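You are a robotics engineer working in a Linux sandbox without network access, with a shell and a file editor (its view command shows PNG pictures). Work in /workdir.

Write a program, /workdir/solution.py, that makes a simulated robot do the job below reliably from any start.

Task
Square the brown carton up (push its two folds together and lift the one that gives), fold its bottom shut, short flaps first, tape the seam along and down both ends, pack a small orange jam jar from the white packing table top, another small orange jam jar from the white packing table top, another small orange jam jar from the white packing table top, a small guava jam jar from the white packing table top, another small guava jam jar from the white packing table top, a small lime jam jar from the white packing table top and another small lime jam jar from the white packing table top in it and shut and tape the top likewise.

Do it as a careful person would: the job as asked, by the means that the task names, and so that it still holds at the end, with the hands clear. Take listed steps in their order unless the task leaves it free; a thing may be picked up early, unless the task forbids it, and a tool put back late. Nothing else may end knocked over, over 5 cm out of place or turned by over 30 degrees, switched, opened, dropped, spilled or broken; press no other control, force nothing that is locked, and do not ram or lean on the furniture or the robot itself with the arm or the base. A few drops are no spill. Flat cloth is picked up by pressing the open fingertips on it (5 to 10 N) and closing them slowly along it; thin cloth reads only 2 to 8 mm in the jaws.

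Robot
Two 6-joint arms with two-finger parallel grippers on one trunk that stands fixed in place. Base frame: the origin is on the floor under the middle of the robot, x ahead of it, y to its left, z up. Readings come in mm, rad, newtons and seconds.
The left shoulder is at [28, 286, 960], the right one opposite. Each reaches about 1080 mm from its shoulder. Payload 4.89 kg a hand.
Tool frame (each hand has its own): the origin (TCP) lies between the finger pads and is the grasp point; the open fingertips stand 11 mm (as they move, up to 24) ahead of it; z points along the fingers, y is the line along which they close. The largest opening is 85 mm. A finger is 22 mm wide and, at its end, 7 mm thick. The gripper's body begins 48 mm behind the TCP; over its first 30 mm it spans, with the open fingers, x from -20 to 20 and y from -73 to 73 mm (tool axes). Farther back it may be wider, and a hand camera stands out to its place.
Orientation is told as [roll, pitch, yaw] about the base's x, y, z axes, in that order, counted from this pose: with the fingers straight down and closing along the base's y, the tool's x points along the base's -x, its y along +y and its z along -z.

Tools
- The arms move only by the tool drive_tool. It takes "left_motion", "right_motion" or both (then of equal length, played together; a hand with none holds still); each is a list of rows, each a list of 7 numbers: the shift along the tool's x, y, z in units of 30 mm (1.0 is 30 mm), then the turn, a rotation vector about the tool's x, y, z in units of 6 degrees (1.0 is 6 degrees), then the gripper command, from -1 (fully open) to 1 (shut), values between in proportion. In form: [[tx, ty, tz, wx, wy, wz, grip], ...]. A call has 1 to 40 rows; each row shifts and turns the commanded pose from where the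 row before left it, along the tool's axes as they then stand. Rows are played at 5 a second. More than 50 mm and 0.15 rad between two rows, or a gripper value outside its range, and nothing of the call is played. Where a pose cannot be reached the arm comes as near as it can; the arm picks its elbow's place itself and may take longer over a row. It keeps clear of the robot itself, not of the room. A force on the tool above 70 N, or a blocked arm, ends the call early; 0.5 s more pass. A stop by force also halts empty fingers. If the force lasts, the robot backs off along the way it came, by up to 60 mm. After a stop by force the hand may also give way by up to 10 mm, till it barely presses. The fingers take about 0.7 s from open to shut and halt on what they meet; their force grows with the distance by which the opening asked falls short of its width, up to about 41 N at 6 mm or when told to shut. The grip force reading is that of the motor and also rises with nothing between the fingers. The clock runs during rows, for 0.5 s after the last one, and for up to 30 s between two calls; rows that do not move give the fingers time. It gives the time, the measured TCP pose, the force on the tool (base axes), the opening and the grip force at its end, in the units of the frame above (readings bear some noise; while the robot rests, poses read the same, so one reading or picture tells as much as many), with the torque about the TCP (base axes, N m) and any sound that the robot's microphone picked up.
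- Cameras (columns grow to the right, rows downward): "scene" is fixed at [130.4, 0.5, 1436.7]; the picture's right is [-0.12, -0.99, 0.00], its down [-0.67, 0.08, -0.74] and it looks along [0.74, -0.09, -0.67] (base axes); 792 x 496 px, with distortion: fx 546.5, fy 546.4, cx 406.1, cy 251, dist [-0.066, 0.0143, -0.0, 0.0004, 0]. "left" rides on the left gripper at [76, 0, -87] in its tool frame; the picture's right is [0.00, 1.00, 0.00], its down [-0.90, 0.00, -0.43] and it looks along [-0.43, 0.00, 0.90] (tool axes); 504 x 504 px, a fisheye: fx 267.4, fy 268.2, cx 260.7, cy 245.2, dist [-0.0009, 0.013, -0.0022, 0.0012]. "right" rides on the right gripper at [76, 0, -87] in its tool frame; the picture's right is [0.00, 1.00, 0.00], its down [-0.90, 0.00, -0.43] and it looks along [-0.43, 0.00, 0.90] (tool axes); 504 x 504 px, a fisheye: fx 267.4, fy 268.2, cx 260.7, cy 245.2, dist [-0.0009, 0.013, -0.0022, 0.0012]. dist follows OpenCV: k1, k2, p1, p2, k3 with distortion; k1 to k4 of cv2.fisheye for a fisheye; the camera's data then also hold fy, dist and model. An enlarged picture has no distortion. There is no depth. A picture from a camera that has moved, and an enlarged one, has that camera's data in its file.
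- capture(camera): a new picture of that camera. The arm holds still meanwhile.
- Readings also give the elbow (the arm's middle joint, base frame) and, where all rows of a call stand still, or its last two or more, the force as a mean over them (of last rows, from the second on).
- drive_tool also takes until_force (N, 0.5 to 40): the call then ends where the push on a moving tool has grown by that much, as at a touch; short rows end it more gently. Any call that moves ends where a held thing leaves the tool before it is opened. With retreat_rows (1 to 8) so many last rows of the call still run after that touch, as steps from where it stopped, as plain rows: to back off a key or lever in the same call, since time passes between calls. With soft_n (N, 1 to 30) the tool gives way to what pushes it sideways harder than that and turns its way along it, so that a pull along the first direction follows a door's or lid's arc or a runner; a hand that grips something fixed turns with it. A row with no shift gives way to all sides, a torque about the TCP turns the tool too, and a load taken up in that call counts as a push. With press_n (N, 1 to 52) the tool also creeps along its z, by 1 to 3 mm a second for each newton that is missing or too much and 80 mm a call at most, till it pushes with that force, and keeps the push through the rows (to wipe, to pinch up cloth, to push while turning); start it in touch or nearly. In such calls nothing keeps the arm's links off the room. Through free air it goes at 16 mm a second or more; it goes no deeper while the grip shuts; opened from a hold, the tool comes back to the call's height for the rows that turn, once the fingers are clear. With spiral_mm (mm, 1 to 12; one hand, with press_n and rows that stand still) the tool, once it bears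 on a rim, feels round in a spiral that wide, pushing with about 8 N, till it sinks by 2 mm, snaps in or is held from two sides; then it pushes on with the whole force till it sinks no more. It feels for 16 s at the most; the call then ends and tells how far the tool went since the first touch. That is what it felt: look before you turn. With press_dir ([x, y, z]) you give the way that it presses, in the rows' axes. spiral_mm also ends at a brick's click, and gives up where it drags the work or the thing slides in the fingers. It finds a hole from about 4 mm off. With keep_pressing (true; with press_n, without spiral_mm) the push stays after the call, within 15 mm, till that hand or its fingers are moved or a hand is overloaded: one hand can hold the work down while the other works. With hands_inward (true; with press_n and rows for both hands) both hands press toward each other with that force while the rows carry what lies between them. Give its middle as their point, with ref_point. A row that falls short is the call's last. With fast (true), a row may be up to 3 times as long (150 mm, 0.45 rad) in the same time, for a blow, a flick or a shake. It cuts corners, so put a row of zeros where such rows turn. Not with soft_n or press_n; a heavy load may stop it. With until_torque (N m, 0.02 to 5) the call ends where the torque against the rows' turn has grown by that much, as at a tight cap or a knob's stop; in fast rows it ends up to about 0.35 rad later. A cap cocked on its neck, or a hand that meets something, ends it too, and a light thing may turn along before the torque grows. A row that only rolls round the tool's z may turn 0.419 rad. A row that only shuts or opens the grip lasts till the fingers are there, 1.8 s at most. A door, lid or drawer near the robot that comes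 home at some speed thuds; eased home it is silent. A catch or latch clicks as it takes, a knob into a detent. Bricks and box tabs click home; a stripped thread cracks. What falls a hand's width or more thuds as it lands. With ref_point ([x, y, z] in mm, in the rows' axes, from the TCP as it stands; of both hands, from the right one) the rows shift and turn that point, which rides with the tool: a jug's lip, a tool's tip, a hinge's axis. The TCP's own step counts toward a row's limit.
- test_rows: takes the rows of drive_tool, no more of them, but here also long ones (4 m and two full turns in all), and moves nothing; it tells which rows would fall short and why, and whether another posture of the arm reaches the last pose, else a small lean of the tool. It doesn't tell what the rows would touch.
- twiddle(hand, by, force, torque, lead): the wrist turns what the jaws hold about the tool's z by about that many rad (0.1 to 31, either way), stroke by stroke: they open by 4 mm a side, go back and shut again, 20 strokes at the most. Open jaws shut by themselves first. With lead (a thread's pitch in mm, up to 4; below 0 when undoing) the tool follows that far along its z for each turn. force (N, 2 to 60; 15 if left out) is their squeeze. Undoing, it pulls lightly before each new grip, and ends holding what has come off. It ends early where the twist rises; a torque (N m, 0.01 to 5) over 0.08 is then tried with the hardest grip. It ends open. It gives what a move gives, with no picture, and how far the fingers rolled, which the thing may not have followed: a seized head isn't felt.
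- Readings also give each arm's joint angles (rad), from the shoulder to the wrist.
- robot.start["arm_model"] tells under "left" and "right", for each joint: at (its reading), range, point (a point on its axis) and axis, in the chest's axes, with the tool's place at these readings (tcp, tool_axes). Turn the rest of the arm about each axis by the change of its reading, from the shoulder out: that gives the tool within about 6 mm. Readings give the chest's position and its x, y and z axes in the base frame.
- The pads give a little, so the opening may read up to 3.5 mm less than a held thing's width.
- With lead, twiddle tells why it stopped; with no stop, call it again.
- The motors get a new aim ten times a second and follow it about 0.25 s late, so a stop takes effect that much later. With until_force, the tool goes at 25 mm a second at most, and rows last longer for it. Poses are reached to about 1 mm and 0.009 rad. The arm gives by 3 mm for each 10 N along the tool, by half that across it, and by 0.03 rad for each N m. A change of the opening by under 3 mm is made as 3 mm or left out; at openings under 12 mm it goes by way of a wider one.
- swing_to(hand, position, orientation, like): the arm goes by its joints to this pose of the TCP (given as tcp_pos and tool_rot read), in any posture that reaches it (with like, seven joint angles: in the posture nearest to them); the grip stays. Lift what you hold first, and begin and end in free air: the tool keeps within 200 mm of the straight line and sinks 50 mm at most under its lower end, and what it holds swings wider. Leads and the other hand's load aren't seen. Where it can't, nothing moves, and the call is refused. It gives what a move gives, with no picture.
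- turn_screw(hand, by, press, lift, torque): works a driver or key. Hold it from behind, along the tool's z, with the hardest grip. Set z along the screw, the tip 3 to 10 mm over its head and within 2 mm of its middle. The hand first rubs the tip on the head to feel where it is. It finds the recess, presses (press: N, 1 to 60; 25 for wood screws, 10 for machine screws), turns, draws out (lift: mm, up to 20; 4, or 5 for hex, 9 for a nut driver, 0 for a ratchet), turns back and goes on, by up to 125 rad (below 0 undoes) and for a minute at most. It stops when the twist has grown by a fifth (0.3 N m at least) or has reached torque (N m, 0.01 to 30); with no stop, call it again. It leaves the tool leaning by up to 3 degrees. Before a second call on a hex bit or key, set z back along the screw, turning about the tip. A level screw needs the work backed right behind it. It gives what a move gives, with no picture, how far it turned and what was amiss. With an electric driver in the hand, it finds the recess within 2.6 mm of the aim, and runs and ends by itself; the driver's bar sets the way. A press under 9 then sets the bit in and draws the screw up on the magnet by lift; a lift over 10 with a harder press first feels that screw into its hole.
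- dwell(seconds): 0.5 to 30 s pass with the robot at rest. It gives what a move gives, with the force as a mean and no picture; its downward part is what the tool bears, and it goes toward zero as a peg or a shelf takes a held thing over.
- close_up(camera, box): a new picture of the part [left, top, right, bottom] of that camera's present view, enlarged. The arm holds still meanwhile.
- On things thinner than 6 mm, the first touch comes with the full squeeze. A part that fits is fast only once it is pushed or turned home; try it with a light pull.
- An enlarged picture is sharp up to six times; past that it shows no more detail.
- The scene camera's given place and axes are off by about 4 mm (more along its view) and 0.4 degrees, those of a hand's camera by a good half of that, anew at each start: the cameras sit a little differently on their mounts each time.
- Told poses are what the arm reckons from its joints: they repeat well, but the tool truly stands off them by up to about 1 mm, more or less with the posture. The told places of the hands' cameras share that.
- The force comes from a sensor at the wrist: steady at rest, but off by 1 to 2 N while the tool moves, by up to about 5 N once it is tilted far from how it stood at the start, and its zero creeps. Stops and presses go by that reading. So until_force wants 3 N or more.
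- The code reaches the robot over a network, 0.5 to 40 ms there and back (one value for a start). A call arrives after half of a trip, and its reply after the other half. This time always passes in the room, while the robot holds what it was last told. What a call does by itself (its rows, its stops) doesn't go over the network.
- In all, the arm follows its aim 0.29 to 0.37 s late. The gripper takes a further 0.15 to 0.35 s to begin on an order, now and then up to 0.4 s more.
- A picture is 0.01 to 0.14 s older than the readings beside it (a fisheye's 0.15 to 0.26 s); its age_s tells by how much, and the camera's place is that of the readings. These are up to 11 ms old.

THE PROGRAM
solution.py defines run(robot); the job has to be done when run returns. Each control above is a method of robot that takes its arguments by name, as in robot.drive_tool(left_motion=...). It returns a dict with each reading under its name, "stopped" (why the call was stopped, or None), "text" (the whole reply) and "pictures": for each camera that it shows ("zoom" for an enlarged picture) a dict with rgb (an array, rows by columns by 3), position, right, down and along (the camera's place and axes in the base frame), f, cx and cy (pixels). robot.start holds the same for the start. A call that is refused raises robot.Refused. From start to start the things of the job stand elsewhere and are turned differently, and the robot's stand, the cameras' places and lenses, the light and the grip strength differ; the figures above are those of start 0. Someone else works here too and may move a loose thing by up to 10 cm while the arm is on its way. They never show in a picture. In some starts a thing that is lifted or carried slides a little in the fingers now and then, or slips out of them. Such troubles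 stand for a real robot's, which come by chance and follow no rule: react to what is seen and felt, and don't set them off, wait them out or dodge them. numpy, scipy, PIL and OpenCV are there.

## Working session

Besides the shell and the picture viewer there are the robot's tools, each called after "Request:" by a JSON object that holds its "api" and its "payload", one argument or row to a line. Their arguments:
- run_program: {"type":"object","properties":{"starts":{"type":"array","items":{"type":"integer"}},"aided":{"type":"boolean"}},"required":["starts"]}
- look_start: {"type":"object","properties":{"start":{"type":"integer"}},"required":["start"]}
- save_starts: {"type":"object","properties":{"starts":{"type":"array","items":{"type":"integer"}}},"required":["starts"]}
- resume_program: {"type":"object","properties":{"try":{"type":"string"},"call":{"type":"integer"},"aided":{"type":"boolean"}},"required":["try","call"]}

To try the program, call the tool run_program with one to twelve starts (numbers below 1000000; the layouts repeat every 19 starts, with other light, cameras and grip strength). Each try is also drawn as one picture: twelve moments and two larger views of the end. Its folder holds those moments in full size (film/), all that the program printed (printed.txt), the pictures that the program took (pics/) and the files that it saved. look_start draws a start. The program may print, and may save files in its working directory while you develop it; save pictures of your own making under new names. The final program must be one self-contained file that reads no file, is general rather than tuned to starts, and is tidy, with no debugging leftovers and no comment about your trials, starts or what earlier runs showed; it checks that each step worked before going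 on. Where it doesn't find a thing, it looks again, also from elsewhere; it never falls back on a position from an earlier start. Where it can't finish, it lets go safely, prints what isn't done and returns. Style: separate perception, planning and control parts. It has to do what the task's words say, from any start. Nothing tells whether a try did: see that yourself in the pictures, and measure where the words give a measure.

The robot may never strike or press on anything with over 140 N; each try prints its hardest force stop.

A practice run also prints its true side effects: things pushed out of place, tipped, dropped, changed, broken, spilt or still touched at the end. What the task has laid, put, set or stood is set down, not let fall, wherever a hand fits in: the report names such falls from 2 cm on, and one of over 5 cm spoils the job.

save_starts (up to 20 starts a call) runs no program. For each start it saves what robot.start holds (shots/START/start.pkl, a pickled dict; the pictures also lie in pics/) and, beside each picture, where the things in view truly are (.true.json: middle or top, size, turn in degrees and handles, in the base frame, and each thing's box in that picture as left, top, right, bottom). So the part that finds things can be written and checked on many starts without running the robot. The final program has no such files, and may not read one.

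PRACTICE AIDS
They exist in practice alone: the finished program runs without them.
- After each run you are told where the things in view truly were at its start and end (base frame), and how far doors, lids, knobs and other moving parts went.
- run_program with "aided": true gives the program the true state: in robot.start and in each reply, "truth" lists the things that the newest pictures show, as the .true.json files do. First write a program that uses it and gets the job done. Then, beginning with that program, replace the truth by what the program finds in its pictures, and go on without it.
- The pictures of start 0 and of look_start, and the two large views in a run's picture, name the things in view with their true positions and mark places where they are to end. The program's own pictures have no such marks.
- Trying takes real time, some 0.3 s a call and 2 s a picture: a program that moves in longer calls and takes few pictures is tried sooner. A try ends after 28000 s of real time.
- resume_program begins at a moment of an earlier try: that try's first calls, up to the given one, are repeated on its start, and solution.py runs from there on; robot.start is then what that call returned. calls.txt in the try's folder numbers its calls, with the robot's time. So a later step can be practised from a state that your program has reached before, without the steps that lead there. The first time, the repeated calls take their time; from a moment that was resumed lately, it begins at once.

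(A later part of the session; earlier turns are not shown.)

```bash
cd /workdir; cat go; cat dr; cat build; wc -l src/*.py
```

```text
#!/bin/bash
# go until [rundir call]  -> writes the dev stub
if [ -n "$2" ]; then R=",resume=('$2',$3)"; fi
cat > /workdir/solution.py <<P
import sys; sys.path.insert(0,'/workdir/dev')
from final import *
def run(robot): DevJob(robot$R).go($1)
P
#!/bin/bash
# dr "args for cpu 1" "args for cpu 2"
cd /workdir; export OMP_NUM_THREADS=1 OPENBLAS_NUM_THREADS=1
timeout 560 python dev/dry.py $1 > /tmp/d1.txt 2>&1 &
timeout 560 python dev/dry.py $2 > /tmp/d2.txt 2>&1; wait
cat /tmp/d1.txt /tmp/d2.txt | sed "s/'take a jar: -[0-9] r jars -[0-9]',\? \?//g; s/| retries \[\] //; s/| tight \[\] //; s/| moves {}//" | cut -c1-${W:-330}
#!/bin/bash
# writes the self-contained solution.py from src/
cd /workdir
{ cat src/head.txt; cat src/p*.py; } > solution.py
python -c "import solution" && wc -l solution.py
   113 src/p0_geometry.py
   117 src/p1_model.py
   202 src/p2_room.py
   140 src/p3_things.py
   406 src/p4_plans.py
   225 src/p4b_layout.py
   265 src/p5a_views.py
   276 src/p5b_find.py
   124 src/p5c_scene.py
   161 src/p6_control.py
   105 src/p6b_mover.py
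   493 src/p7_job.py
  2627 total
```

```bash
cd /workdir; cat src/p7_job.py
```

```text
# ----------------------------------------------------------------------------
# The job: its steps, each with its check
# ----------------------------------------------------------------------------

class Job:
    TRIES = 4
    FIRM, VAGUE = (1.0, 1, 1, 1, 1), (8.0, 12, 12, 12, 12)     # how well the corner and the upper flaps are known

    def __init__(self, hands):
        self.hands, self.room = hands, Room(hands.chest())
        self.scene, self.mover, self.layout = Scene(hands, self.room), Mover(hands, self.room), Layout(self.room)
        self.outcomes = []            # how the carton may be left if the step at hand breaks off
        self.gun_home = None
        self.kind = self.grip = None  # the kind of the jar taken last; the grip on it, or on the gun
        self.strips = 0

    def steps(self):
        return [('find the things', self.survey),
                ('square the carton up', self.square),
                ('stand the carton bottom up', self.stand),
                ('fold the bottom shut and tape it', self.close),
                ('turn the carton over', self.turn_over),
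                ('open the top flaps', self.spread),
                *[(f'pack jar {i + 1} ({kind})', functools.partial(self.pack, kind, slot))
                  for i, (kind, slot) in enumerate(zip(JAR_ORDER, JAR_SLOTS))],
                ('fold the top shut and tape it', self.close)]

    def persist(self, step):
        """Do a step; after a mishap, get the hands free, look how things stand and do it again."""
        self.outcomes, self.strips = [], 0
        for attempt in range(self.TRIES + 1):
            try:
                if attempt and step != self.survey:
                    self.let_go()
                    self.observe(self.scene.carton, *self.outcomes, loose=self.VAGUE)
                return step()
            except Trouble as trouble:
                if attempt == self.TRIES:
                    raise
                self.report(trouble)

    def report(self, trouble):
        print(f'Trying again, as {trouble}.')

    def let_go(self):
        """Put down what the hands hold, and draw them back."""
        hands = self.hands
        if 'left' in hands.held and not hands.held['left']:
            hands.move({'left': shift(z=-40) @ hands.aim('left')}, until_force=6)
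            hands.release('left', 40)
        self.mover.withdraw()
        if 'left' in hands.held:
            self.return_gun()
        if 'right' in hands.held:
            self.set_aside()

    # Looking

    def survey(self):
        """Find the table from high up, then the things on it; its height by touch, and how the cameras sit."""
        scene, hands = self.scene, self.hands
        views = self.find_table()
        scene.survey(views, 20)
        for left, right, roll in (((260, 180), (620, 190), 120), ((150, 200), (500, 200), -240)):
            self.mover.look({'left': vec(*left, 0), 'right': vec(*right, 30)}, roll)
            views += [scene.view(h) for h in HANDS]
            scene.survey(views, 20)
        scene.reframe(shift(z=self.feel_table()), views)
        scene.survey(views, 0.01)
        views = scene.calibrate(views)
        for left, right in (((350, 200), (650, 280)), ((120, 120), (560, 100)), ((200, 300), (450, 300))):
            doubts = scene.survey(views, 0.01)
            if not doubts:
                return
            self.mover.look({'left': vec(*left, 0), 'right': vec(*right, 30)})
            views = views[-2:] + [scene.view(h) for h in HANDS]
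        raise Trouble(f'these are not found: {", ".join(doubts)}')

    def find_table(self):
        """Returns the views in which it was found."""
        scene, hands = self.scene, self.hands
        scene.reframe(shift(z=hands.chest()[2, 3] - 220))
        views = [scene.view(camera, picture) for camera, picture in hands.reply['pictures'].items()]
        hands.move({h: shift(z=max(350 - hands.aim(h)[2, 3], 0)) @ hands.aim(h) for h in HANDS})
        self.room.solids = {'unknown': unknown_solids()}
        for left, right in (((680, 150), (620, -330)), ((550, 400), (700, -100)), ((600, -100), (450, -550))):
            self.mover.look({'left': vec(*left, 0), 'right': vec(*right, 0)}, distance=500)
            views += [scene.view(h) for h in HANDS]
            if scene.find_table(views):
                return views
        raise Trouble('the packing table is not found')

    def feel_table(self):
        """The height of the table's top."""
        plan = self.mover.begin(itertools.chain(*map(feel_plans, HANDS)), 'feel the table')
        if not self.hands.play(plan, 'lower', 'touch'):
            raise Trouble('the table is not felt')
        (hand,) = plan.gaps
        height = self.hands.pose(hand)[2, 3] - tip_length(self.hands.gap(hand))
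        self.hands.play(plan, 'leave')
        return height

    def observe(self, *guesses, loose=FIRM, free=HANDS):
        """Look at the carton with the hands that are free, from elsewhere too if it is like none of the guesses."""
        guesses, views = guesses or [self.scene.carton], []
        self.scene.update(carton=guesses[0])
        self.room.solids['carton'] = [solid for guess in guesses for solid in guess.solids()]
        for off in ((0, 0, 0), (60, 60, 60), (-60, -40, 100)):
            self.mover.look(dict.fromkeys(free, guesses[0].middle[:3, 3] + off))
            views += [self.scene.view(h) for h in free]
            if self.scene.see_carton(views, guesses, loose):
                self.scene.see_jars(views)
                return views
        raise Trouble('the carton is not found as it should be')

    def approach(self, plans, what):
        """Bring the hands to the start of a step on the carton; if it has been moved meanwhile, plan anew."""
        doubted = None
        for _ in range(self.TRIES):
            place, plan = self.scene.carton.place, self.mover.begin(plans(self.scene.carton), what)
            if self.scene.carton_stayed([self.scene.view(camera) for camera in (*plan.gaps, 'scene')]):
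                return plan
            if doubted is not None and apart(doubted, place) < 6:
                return plan
            doubted = place
            self.observe()
        raise Trouble('the carton does not stay in its place')

    # Squaring and standing the carton

    def square(self):
        hands = self.hands
        if self.scene.carton.corner > 70:
            return
        if self.scene.carton.corner < 12:
            self.slide_clear()
        plan = self.approach(lambda carton: square_plans(carton.place, carton.corner), 'square the carton')
        flat, slack = self.scene.carton, 0.0
        hands.play(plan, 'lower', 'beside')
        if flat.corner < 12:
            if not hands.play(plan, 'touch'):
                raise Trouble('the folds are not felt')
            slack = (inv(flat.place) @ (plan.notes['on'] - hands.aim('right')))[0, 3]
        squared = flat.but(place=plan.notes['end'], corner=84)
        self.outcomes = [squared, flat.but(corner=15), flat.but(place=blend(flat.place, squared.place, 0.5), corner=35)]
        hands.play(square_plan(flat.place, flat.corner, plan.notes['spins'], slack), 'push', 'open', 'bend', 'leave')
        self.observe(squared, loose=(8, 2, 2, 2, 2))
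        if self.scene.carton.corner <= 70:
            raise Trouble('the carton does not stay open')

    def slide_clear(self):
        """Slide the flat carton to where the hands have room at both its folds."""
        goal, margin = self.layout.squaring_place(self.scene.carton.place)
        if goal is None:
            raise Trouble('there is no room to square the carton')
        for _ in range(self.TRIES):
            if self.room.best(square_plans(self.scene.carton.place))[1] > margin - 4:
                return
            self.hands.play(self.approach(lambda carton: slide_plans(carton.place, goal), 'slide the carton'))
            self.observe(self.scene.carton.but(place=goal))

    def stand(self):
        hands, carton = self.hands, self.scene.carton
        place, _ = self.layout.bottom_place(carton.lying, carton.corner, self.scene.gun)
        if place is None:
            raise Trouble('there is no room to fold the bottom')
        if carton.pitch is not None and apart(carton.place, place) < 20:
            return
        plan = self.approach(lambda c: self.layout.standing(c.lying, place, c.corner)[:1], 'stand the carton')
        hands.play(plan, 'reach')
        if not hands.take('left', (1, 9)):
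            hands.release('left', 50)
            raise Trouble('the flap is not in the hand')
        standing, midway = Carton(place, 0, STANDING_CORNER), blend(carton.place, place, 0.5)
        self.outcomes = [standing, standing.but(place=midway), carton.but(place=midway), carton.but(place=place)]
        hands.play(plan, 'turn', 'set')
        hands.release('left', 40)
        hands.play(plan, 'leave')
        self.observe(standing, loose=(5, 3, 3, 3, 3))
        if apart(self.scene.carton.place, place) > 40:
            raise Trouble('the carton does not stand where it should')

    # Folding and taping

    def close(self):
        """Fold the upper flaps and tape them; a strip that does not look or sound whole gets another over it."""
        carton = self.scene.carton
        self.outcomes = [carton.but(upper=upper) for upper in (
            (60, 60, *carton.upper[2:]), (70, 70, carton.upper[2], 45), (75, 75, 45, 45), SHUT)]
        if self.scene.gun is None:
            self.find_gun()
        holder = self.fold()
        top = self.scene.carton.top
        self.take_gun(self.layout.gun_grip(top, self.scene.gun, holder))
        sounded_right = self.lay_tape(top, holder)
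        self.strips += 1
        self.hands.play(holder, 'leave')
        self.return_gun()
        views = self.observe(loose=(1, 1, 1, 4, 4))
        if min(self.scene.carton.upper[2:]) < 80:
            raise Trouble('the flaps do not stay shut')
        if self.strips < 3 and not shows_tape(views, self.scene.carton.top) or self.strips < 2 and not sounded_right:
            raise Trouble('the tape does not run from end to end')

    def fold(self):
        """Fold the upper flaps, the short ones first; the right hand stays on the long ones. Returns its plan."""
        hands, mover, scene = self.hands, self.mover, self.scene
        opened = max(0.0, -min(scene.carton.upper)) if scene.carton.lower == SHUT else 0.0
        short = None
        if min(scene.carton.upper[2:]) < 20:
            short = self.approach(lambda carton: short_flap_plans(carton.top, opened), 'fold the short flaps')
            hands.play(short, 'lower', 'fold', 'bridge', 'leave')
            self.observe(scene.carton.but(upper=(97, 97, *scene.carton.upper[2:])), loose=(3, 1, 1, 4, 4), free=['left'])
        left = mover.begin(left_flap_plans(scene.carton.top, opened), 'fold the left flap', bool(short))
        hands.play(left, 'lower', 'fold', 'press')
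        if short:
            hands.play(short, 'release')
        scene.update(carton=scene.carton.but(upper=(90, 90, scene.carton.upper[2], 90)))
        holder = mover.begin(right_flap_plans(scene.carton.top, opened), 'fold the right flap', True)
        hands.play(holder, 'lower', 'fold', 'hold')
        hands.play(left, 'leave')
        self.observe(scene.carton.but(upper=SHUT, corner=89), loose=(2, 1, 1, 1, 1), free=['left'])
        return holder

    def find_gun(self):
        """Look for the gun: round where it was last known, then round where it lay at first."""
        scene = self.scene
        last = shift(*self.hands.lost.pop('left')[:2]) if 'left' in self.hands.lost else scene.gun
        for guess in filter(lambda g: g is not None, (last, self.gun_home, shift(150, 200), shift(330, 200))):
            self.mover.look({'left': guess[:3, 3]})
            if scene.see_gun([scene.view('left')], guess, (160, 160, 180)):
                return
        raise Trouble('the gun is not found')

    def take_gun(self, grip):
        hands, mover, scene = self.hands, self.mover, self.scene
        for _ in range(self.TRIES):
            expected = scene.gun
            mover.begin([gun_plan(expected, grip)], 'take the gun', True)
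            if not scene.see_gun([scene.view('left')], expected):
                self.find_gun()
            elif apart(scene.gun, expected) < 15:
                plan = gun_plan(scene.gun, grip)
                hands.move(plan.start)
                if not hands.play(plan, 'reach') and hands.take('left', (19, 26), carried(grip, GUN_PARTS)):
                    self.gun_home, self.grip = scene.gun if self.gun_home is None else self.gun_home, grip
                    scene.update(gun=None)
                    hands.play(plan, 'lift')
                    return
                hands.release('left', 55)
                hands.move(plan.start)
        raise Trouble('the gun is not in the hand')

    def measure_gun(self):
        """Find how the gun sits in the hand now."""
        grip, sure = find_gun_in_hand(self.scene.view('left'), self.hands.pose('left'), self.grip)
        if sure >= self.scene.SURE:
            self.grip, self.hands.held['left'] = grip, carried(grip, GUN_PARTS)
        return sure >= self.scene.SURE

    def return_gun(self):
        hands, home = self.hands, self.gun_home
        self.mover.travel({'left': shift(z=60) @ home @ self.grip})
        self.measure_gun()
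        hands.move({'left': [shift(z=60) @ home @ self.grip, shift(z=14) @ home @ self.grip]}, speed=80)
        hands.move({'left': shift(z=-8) @ home @ self.grip}, speed=15, until_force=3)
        hands.release('left', 55)
        self.scene.update(gun=home)
        hands.move({'left': hands.aim('left') @ shift(z=-90)})
        self.scene.see_gun([self.scene.view('left')], home)

    def lay_tape(self, top, holder):
        """One strip from the near wall to the far one; tells whether it was heard to stick on both and to be cut."""
        hands = self.hands
        hands.play(self.mover.begin([tape_plan(top, drooped(self.grip, 3)).until('near')], 'tape', True), 'back')
        if not self.measure_gun():
            raise Trouble('the gun does not sit well in the hand')
        hands.play(tape_plan(top, self.grip), 'near')
        free, hands.heard = hands.force('left'), ''
        inward = self.press_roller(top, 'on', free)
        hands.play(tape_plan(inward @ top, self.grip), 'up')
        began = hands.heard.count('rip') > 1
        top = self.press_roller(inward @ top, 'top', free) @ top
        hands.play(tape_plan(inward @ top, self.grip), 'join')
        hands.play(holder, 'aside')
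        hands.play(tape_plan(top, self.grip), 'along', 'over')
        hands.heard = ''
        plan = tape_plan(self.press_roller(top, 'round', hands.force('left')) @ top, self.grip)
        hands.play(plan, 'down')
        for tilt in CUT_TILTS:
            if 'snap' not in hands.heard:
                hands.play(plan, f'cut {tilt}')
        hands.play(plan, 'leave')
        return began and 'rip' in hands.heard and 'snap' in hands.heard

    def press_roller(self, top, stroke, free):
        """Set the roller's push on one face right by feel; returns the shift of top with which the plans give that push.

        The push grows until the tape is heard to stick, but not once the gun begins to pry the jaws open."""
        hands, (tilt, normal, wanted) = self.hands, ROLLER_PUSHES[stroke]
        outward, gap, depth, most = top[:3, :3] @ (normal[0], 0, normal[1]), hands.gap('left'), 0.0, wanted + 1.5
        for attempt in range(self.TRIES + 1):
            hands.play(tape_plan(pose(-depth * outward) @ top, self.grip), stroke)
            lack, stuck = wanted - (hands.force('left') - free) @ outward, 'rip' in hands.heard
            if not stuck and lack < 0.6:
                lack += most - wanted
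            if attempt == self.TRIES or lack > -1.5 and (lack < 0.6 + 0.5 * stuck or hands.gap('left') > gap + 1):
                break
            depth += np.clip(lack * (roller_give(tilt, normal) @ normal), -4, 4)
        return pose(-depth * outward)

    # Turning the carton over and opening its top

    def turn_over(self):
        goal, _ = self.layout.top_place(self.scene.gun, [place for _, place in self.scene.jars])
        if goal is None:
            raise Trouble('there is no room to pack the carton')
        for _ in range(2 * self.TRIES):
            carton = self.scene.carton
            if carton.lower == SHUT and apart(carton.place, goal) < 15:
                return
            carry = self.layout.turning(carton.place, 180 if carton.lower == SHUT else carton.pitch, goal)
            if carry is None:
                break
            plan = self.approach(lambda c: self.layout.carrying(Carry(c.place, carry.goal, carry.pitches))[:1], 'carry the carton')
            pitch, midway = carry.pitches[1], blend(carry.start, carry.goal, 0.5)
            after = Carton(carry.goal, lower=SHUT) if abs(pitch) == 180 else Carton(carry.goal, pitch, upper=SHUT)
            self.outcomes = [after, after.but(place=midway), carton.but(place=midway)]
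            self.hands.play(plan)
            self.observe(after)
        raise Trouble('there is no room to turn the carton over')

    def spread(self):
        for pair in SPREAD_PAIRS:
            def narrow():
                return max(angle for flap, angle in zip(FLAPS, self.scene.carton.upper) if flap in pair) > -35

            if narrow():
                upper = [-SPREAD_REST if flap in pair else angle for flap, angle in zip(FLAPS, self.scene.carton.upper)]
                self.hands.play(self.approach(lambda carton: spread_plans(carton.top, pair), 'open the top flaps'))
                self.outcomes = [self.scene.carton.but(upper=tuple(upper))]
                self.observe(*self.outcomes, loose=(1, 8, 8, 8, 8))
            if narrow():
                raise Trouble('the top flaps do not stay open')

    # Packing

    def pack(self, kind, slot):
        hands, scene = self.hands, self.scene
        if 'right' in hands.lost and not self.retrieve():
            return
        self.take_jar(kind)
        if self.grip[2, 2] > -0.99:
            self.take_jar(kind, self.set_aside())
        self.grip = JAR_UPRIGHT
        self.mover.begin(pack_plans(scene.carton.top, slot), 'pack a jar')
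        self.observe(loose=(1, 4, 4, 4, 4), free=['left'])
        self.measure_jar()
        plan = self.mover.begin(pack_plans(scene.carton.top, slot, self.grip), 'pack a jar')
        self.set_down(plan)
        foot = plan.notes['foot'][:3, 3]
        place, sure = fit_lid(scene.view('right'), foot)
        if sure < scene.SURE or np.linalg.norm(place - foot) > 12:
            hands.lost['right'] = foot
            raise Trouble('the jar is not seen in its place')

    def take_jar(self, kind, near=None):
        """Take a standing jar of this kind, the one nearest to near if that is given."""
        hands, mover, scene = self.hands, self.mover, self.scene
        sought = itertools.cycle(((620, 190), (450, 280), (680, 330), (300, 200), (560, 80)))
        missed = []
        for _ in range(3 * self.TRIES):
            source = self.room.arms['right'].place if near is None else near
            places = sorted((p for k, p in scene.jars if k == kind), key=lambda p: np.linalg.norm(p - source))
            places = [p for p in places if sum(np.linalg.norm(p - m) < 12 for m in missed) < 2]
            if not places:
                self.look_for_jars(vec(*next(sought), 30))
                continue
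            place, plan, margin = self.layout.easiest_pick(places if near is None else places[:1], [p for _, p in scene.jars],
                                                           heading(hands.aim('right') @ turn(DOWN)))
            if margin < mover.LEAST:
                raise Trouble('there is no room to take a jar')
            mover.begin([plan.until('start')], 'take a jar')
            seen = [p for k, p in scene.see_jars([scene.view('right')]) if k == kind and np.linalg.norm(p - place) < 12]
            scene.forget(place)
            if seen:
                plan = pick_plan(shift(*seen[0]), **plan.notes)
                if self.room.margin(plan) < min(margin - 3, -2):
                    scene.update(jars=scene.jars + [(kind, seen[0])])
                    continue
                if self.pick(kind, plan):
                    return
            missed.append(place)
            self.look_for_jars(place)
        raise Trouble(f'no {kind} jar could be taken')

    def look_for_jars(self, target):
        self.mover.look({'right': target})
        self.scene.see_jars([self.scene.view('right')])

    def pick(self, kind, plan):
        """Tells whether the jar is in the hand."""
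        hands = self.hands
        hands.move(plan.start)
        if not hands.play(plan, 'reach') and hands.take('right', (36, 45), jar_parts(plan.notes['grip'])):
            self.kind, self.grip = kind, plan.notes['grip']
            hands.play(plan, 'lift')
            return True
        hands.release('right', 64)
        hands.move(plan.start)
        return False

    def measure_jar(self):
        """Find where the upright jar hangs in the hand now."""
        grip, sure = find_jar_in_hand(self.scene.view('right'), self.hands.pose('right'), JAR_UPRIGHT)
        if sure >= self.scene.SURE and grip[2, 2] > -cos(10):
            self.grip = grip
            raise Trouble('the jar has turned in the hand')
        if sure >= self.scene.SURE:
            self.grip = shift(*(20 * UP - apply(JAR_UPRIGHT @ inv(grip), 20 * UP))) @ JAR_UPRIGHT

    def set_down(self, plan):
        """Lower the held jar and let go of it, unless it meets something on the way."""
        hands = self.hands
        hands.play(plan, 'lower', 'set')
        if hands.pose('right')[2, 3] > plan.notes['at'][2, 3] + 12:
            hands.move(plan.start)
            raise Trouble('the jar has met something')
        hands.release('right', 49)
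        hands.play(plan, 'leave')

    def set_aside(self):
        """Put the held jar on a free spot of the table, standing if that can be done; returns the spot."""
        plan = self.mover.begin(self.layout.jar_spot(self.grip, self.hands.aim('right')[:3, 3]), 'set a jar aside')
        self.set_down(plan)
        foot = plan.notes['foot']
        if foot[2, 2] > 0.5:
            self.scene.update(jars=self.scene.jars + [(self.kind, foot[:3, 3])])
        else:
            self.hands.lost['right'] = foot[:3, 3]
        return foot[:3, 3]

    def retrieve(self):
        """Find the jar that has left the hand and have it stand on the table; tells False if it is in the carton."""
        hands, mover, scene = self.hands, self.mover, self.scene
        for _ in range(self.TRIES):
            foot = self.find_lost_jar(hands.lost['right'] * (1, 1, 0))
            if foot is None or foot[2, 2] > 0.5:
                del hands.lost['right']
                scene.update(jars=scene.jars + ([] if foot is None else [(self.kind, foot[:3, 3])]))
                return foot is not None
            hands.lost['right'] = foot[:3, 3]
            righting = self.room.best(lying_pick_plans(foot, RIGHTING))[1] > 0
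            grip = mover.begin(lying_pick_plans(foot, RIGHTING + RELAYING * (not righting)), 'take a lying jar').notes['grip']
            seen = scene.see_loose_jar(scene.view('right'), foot[:3, 3], 70)
            foot = foot if seen is None else seen
            if np.linalg.norm((foot @ grip - hands.aim('right') @ shift(z=70)) * (50, 50, 50, 1)) < 25:
                if self.pick(self.kind, pick_plan(foot, grip)):
                    del hands.lost['right']
                    self.set_aside()
                if 'right' not in hands.lost:
                    return True
        raise Trouble('the jar that slipped could not be stood up')

    def find_lost_jar(self, near):
        """The frame of its foot; None if it left the hand over the carton and is nowhere on the table."""
        scene = self.scene
        over = (np.abs(apply(inv(scene.carton.place), near)[:2]) < OUTSIDE).all()
        scene.forget(near)
        for target, reach in ((near, 130), (vec(600, 200, 0), 230), (vec(350, 200, 0), 230)):
            self.mover.look({'right': target})
            foot = scene.see_loose_jar(scene.view('right'), target, reach)
            if foot is not None:
                return foot
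        if not over:
            raise Trouble('the jar that slipped is not found')
        return None


def run(robot):
    job = Job(Hands(robot))
    steps = job.steps()
    for i, (_, step) in enumerate(steps):
        try:
            job.persist(step)
        except Exception as trouble:
                job.let_go()
            print(f'Given up, as {trouble}. Not done: {"; ".join(name for name, _ in steps[i:])}.')
            return
    print('The carton is packed and taped.')
```

```bash
cd /workdir; ./dr "8 11 0 2 6 10" "13 16 18 1 3 9"
```

```text
8: (280,216,112) (288,240,126) DONE robot 624s cpu 43s 2:16s 4:17s 
11: (400,138,105) (310,138,105) DONE robot 619s cpu 26s 2:13s 
0: (370,108,85) (310,108,95) DONE robot 700s cpu 25s 
2: (430,128,95) (310,118,105) DONE robot 662s cpu 30s 2:14s 
6: (370,108,95) (310,128,95) DONE robot 686s cpu 25s 
10: (430,118,105) (340,118,105) DONE robot 660s cpu 28s 
13: (267,228,106) (268,245,127) DONE robot 602s cpu 39s 2:12s 4:17s 
16: (280,266,110) (280,269,126) DONE robot 616s cpu 50s 2:18s 4:22s | tight ['take the gun: -0 l carton -0'] 
18: (280,216,110) (272,211,131) DONE robot 625s cpu 40s 2:13s 4:18s | tight ['stand the carton: 1 other 1@2:w2/b0'] 
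1: (280,128,95) (280,128,95) DONE robot 621s cpu 30s 
3: (430,108,85) (310,128,95) DONE robot 692s cpu 24s 
9: (400,138,105) (340,138,105) DONE robot 618s cpu 26s 2:15s | tight ['carry the carton: 3 l self 3'] 
```

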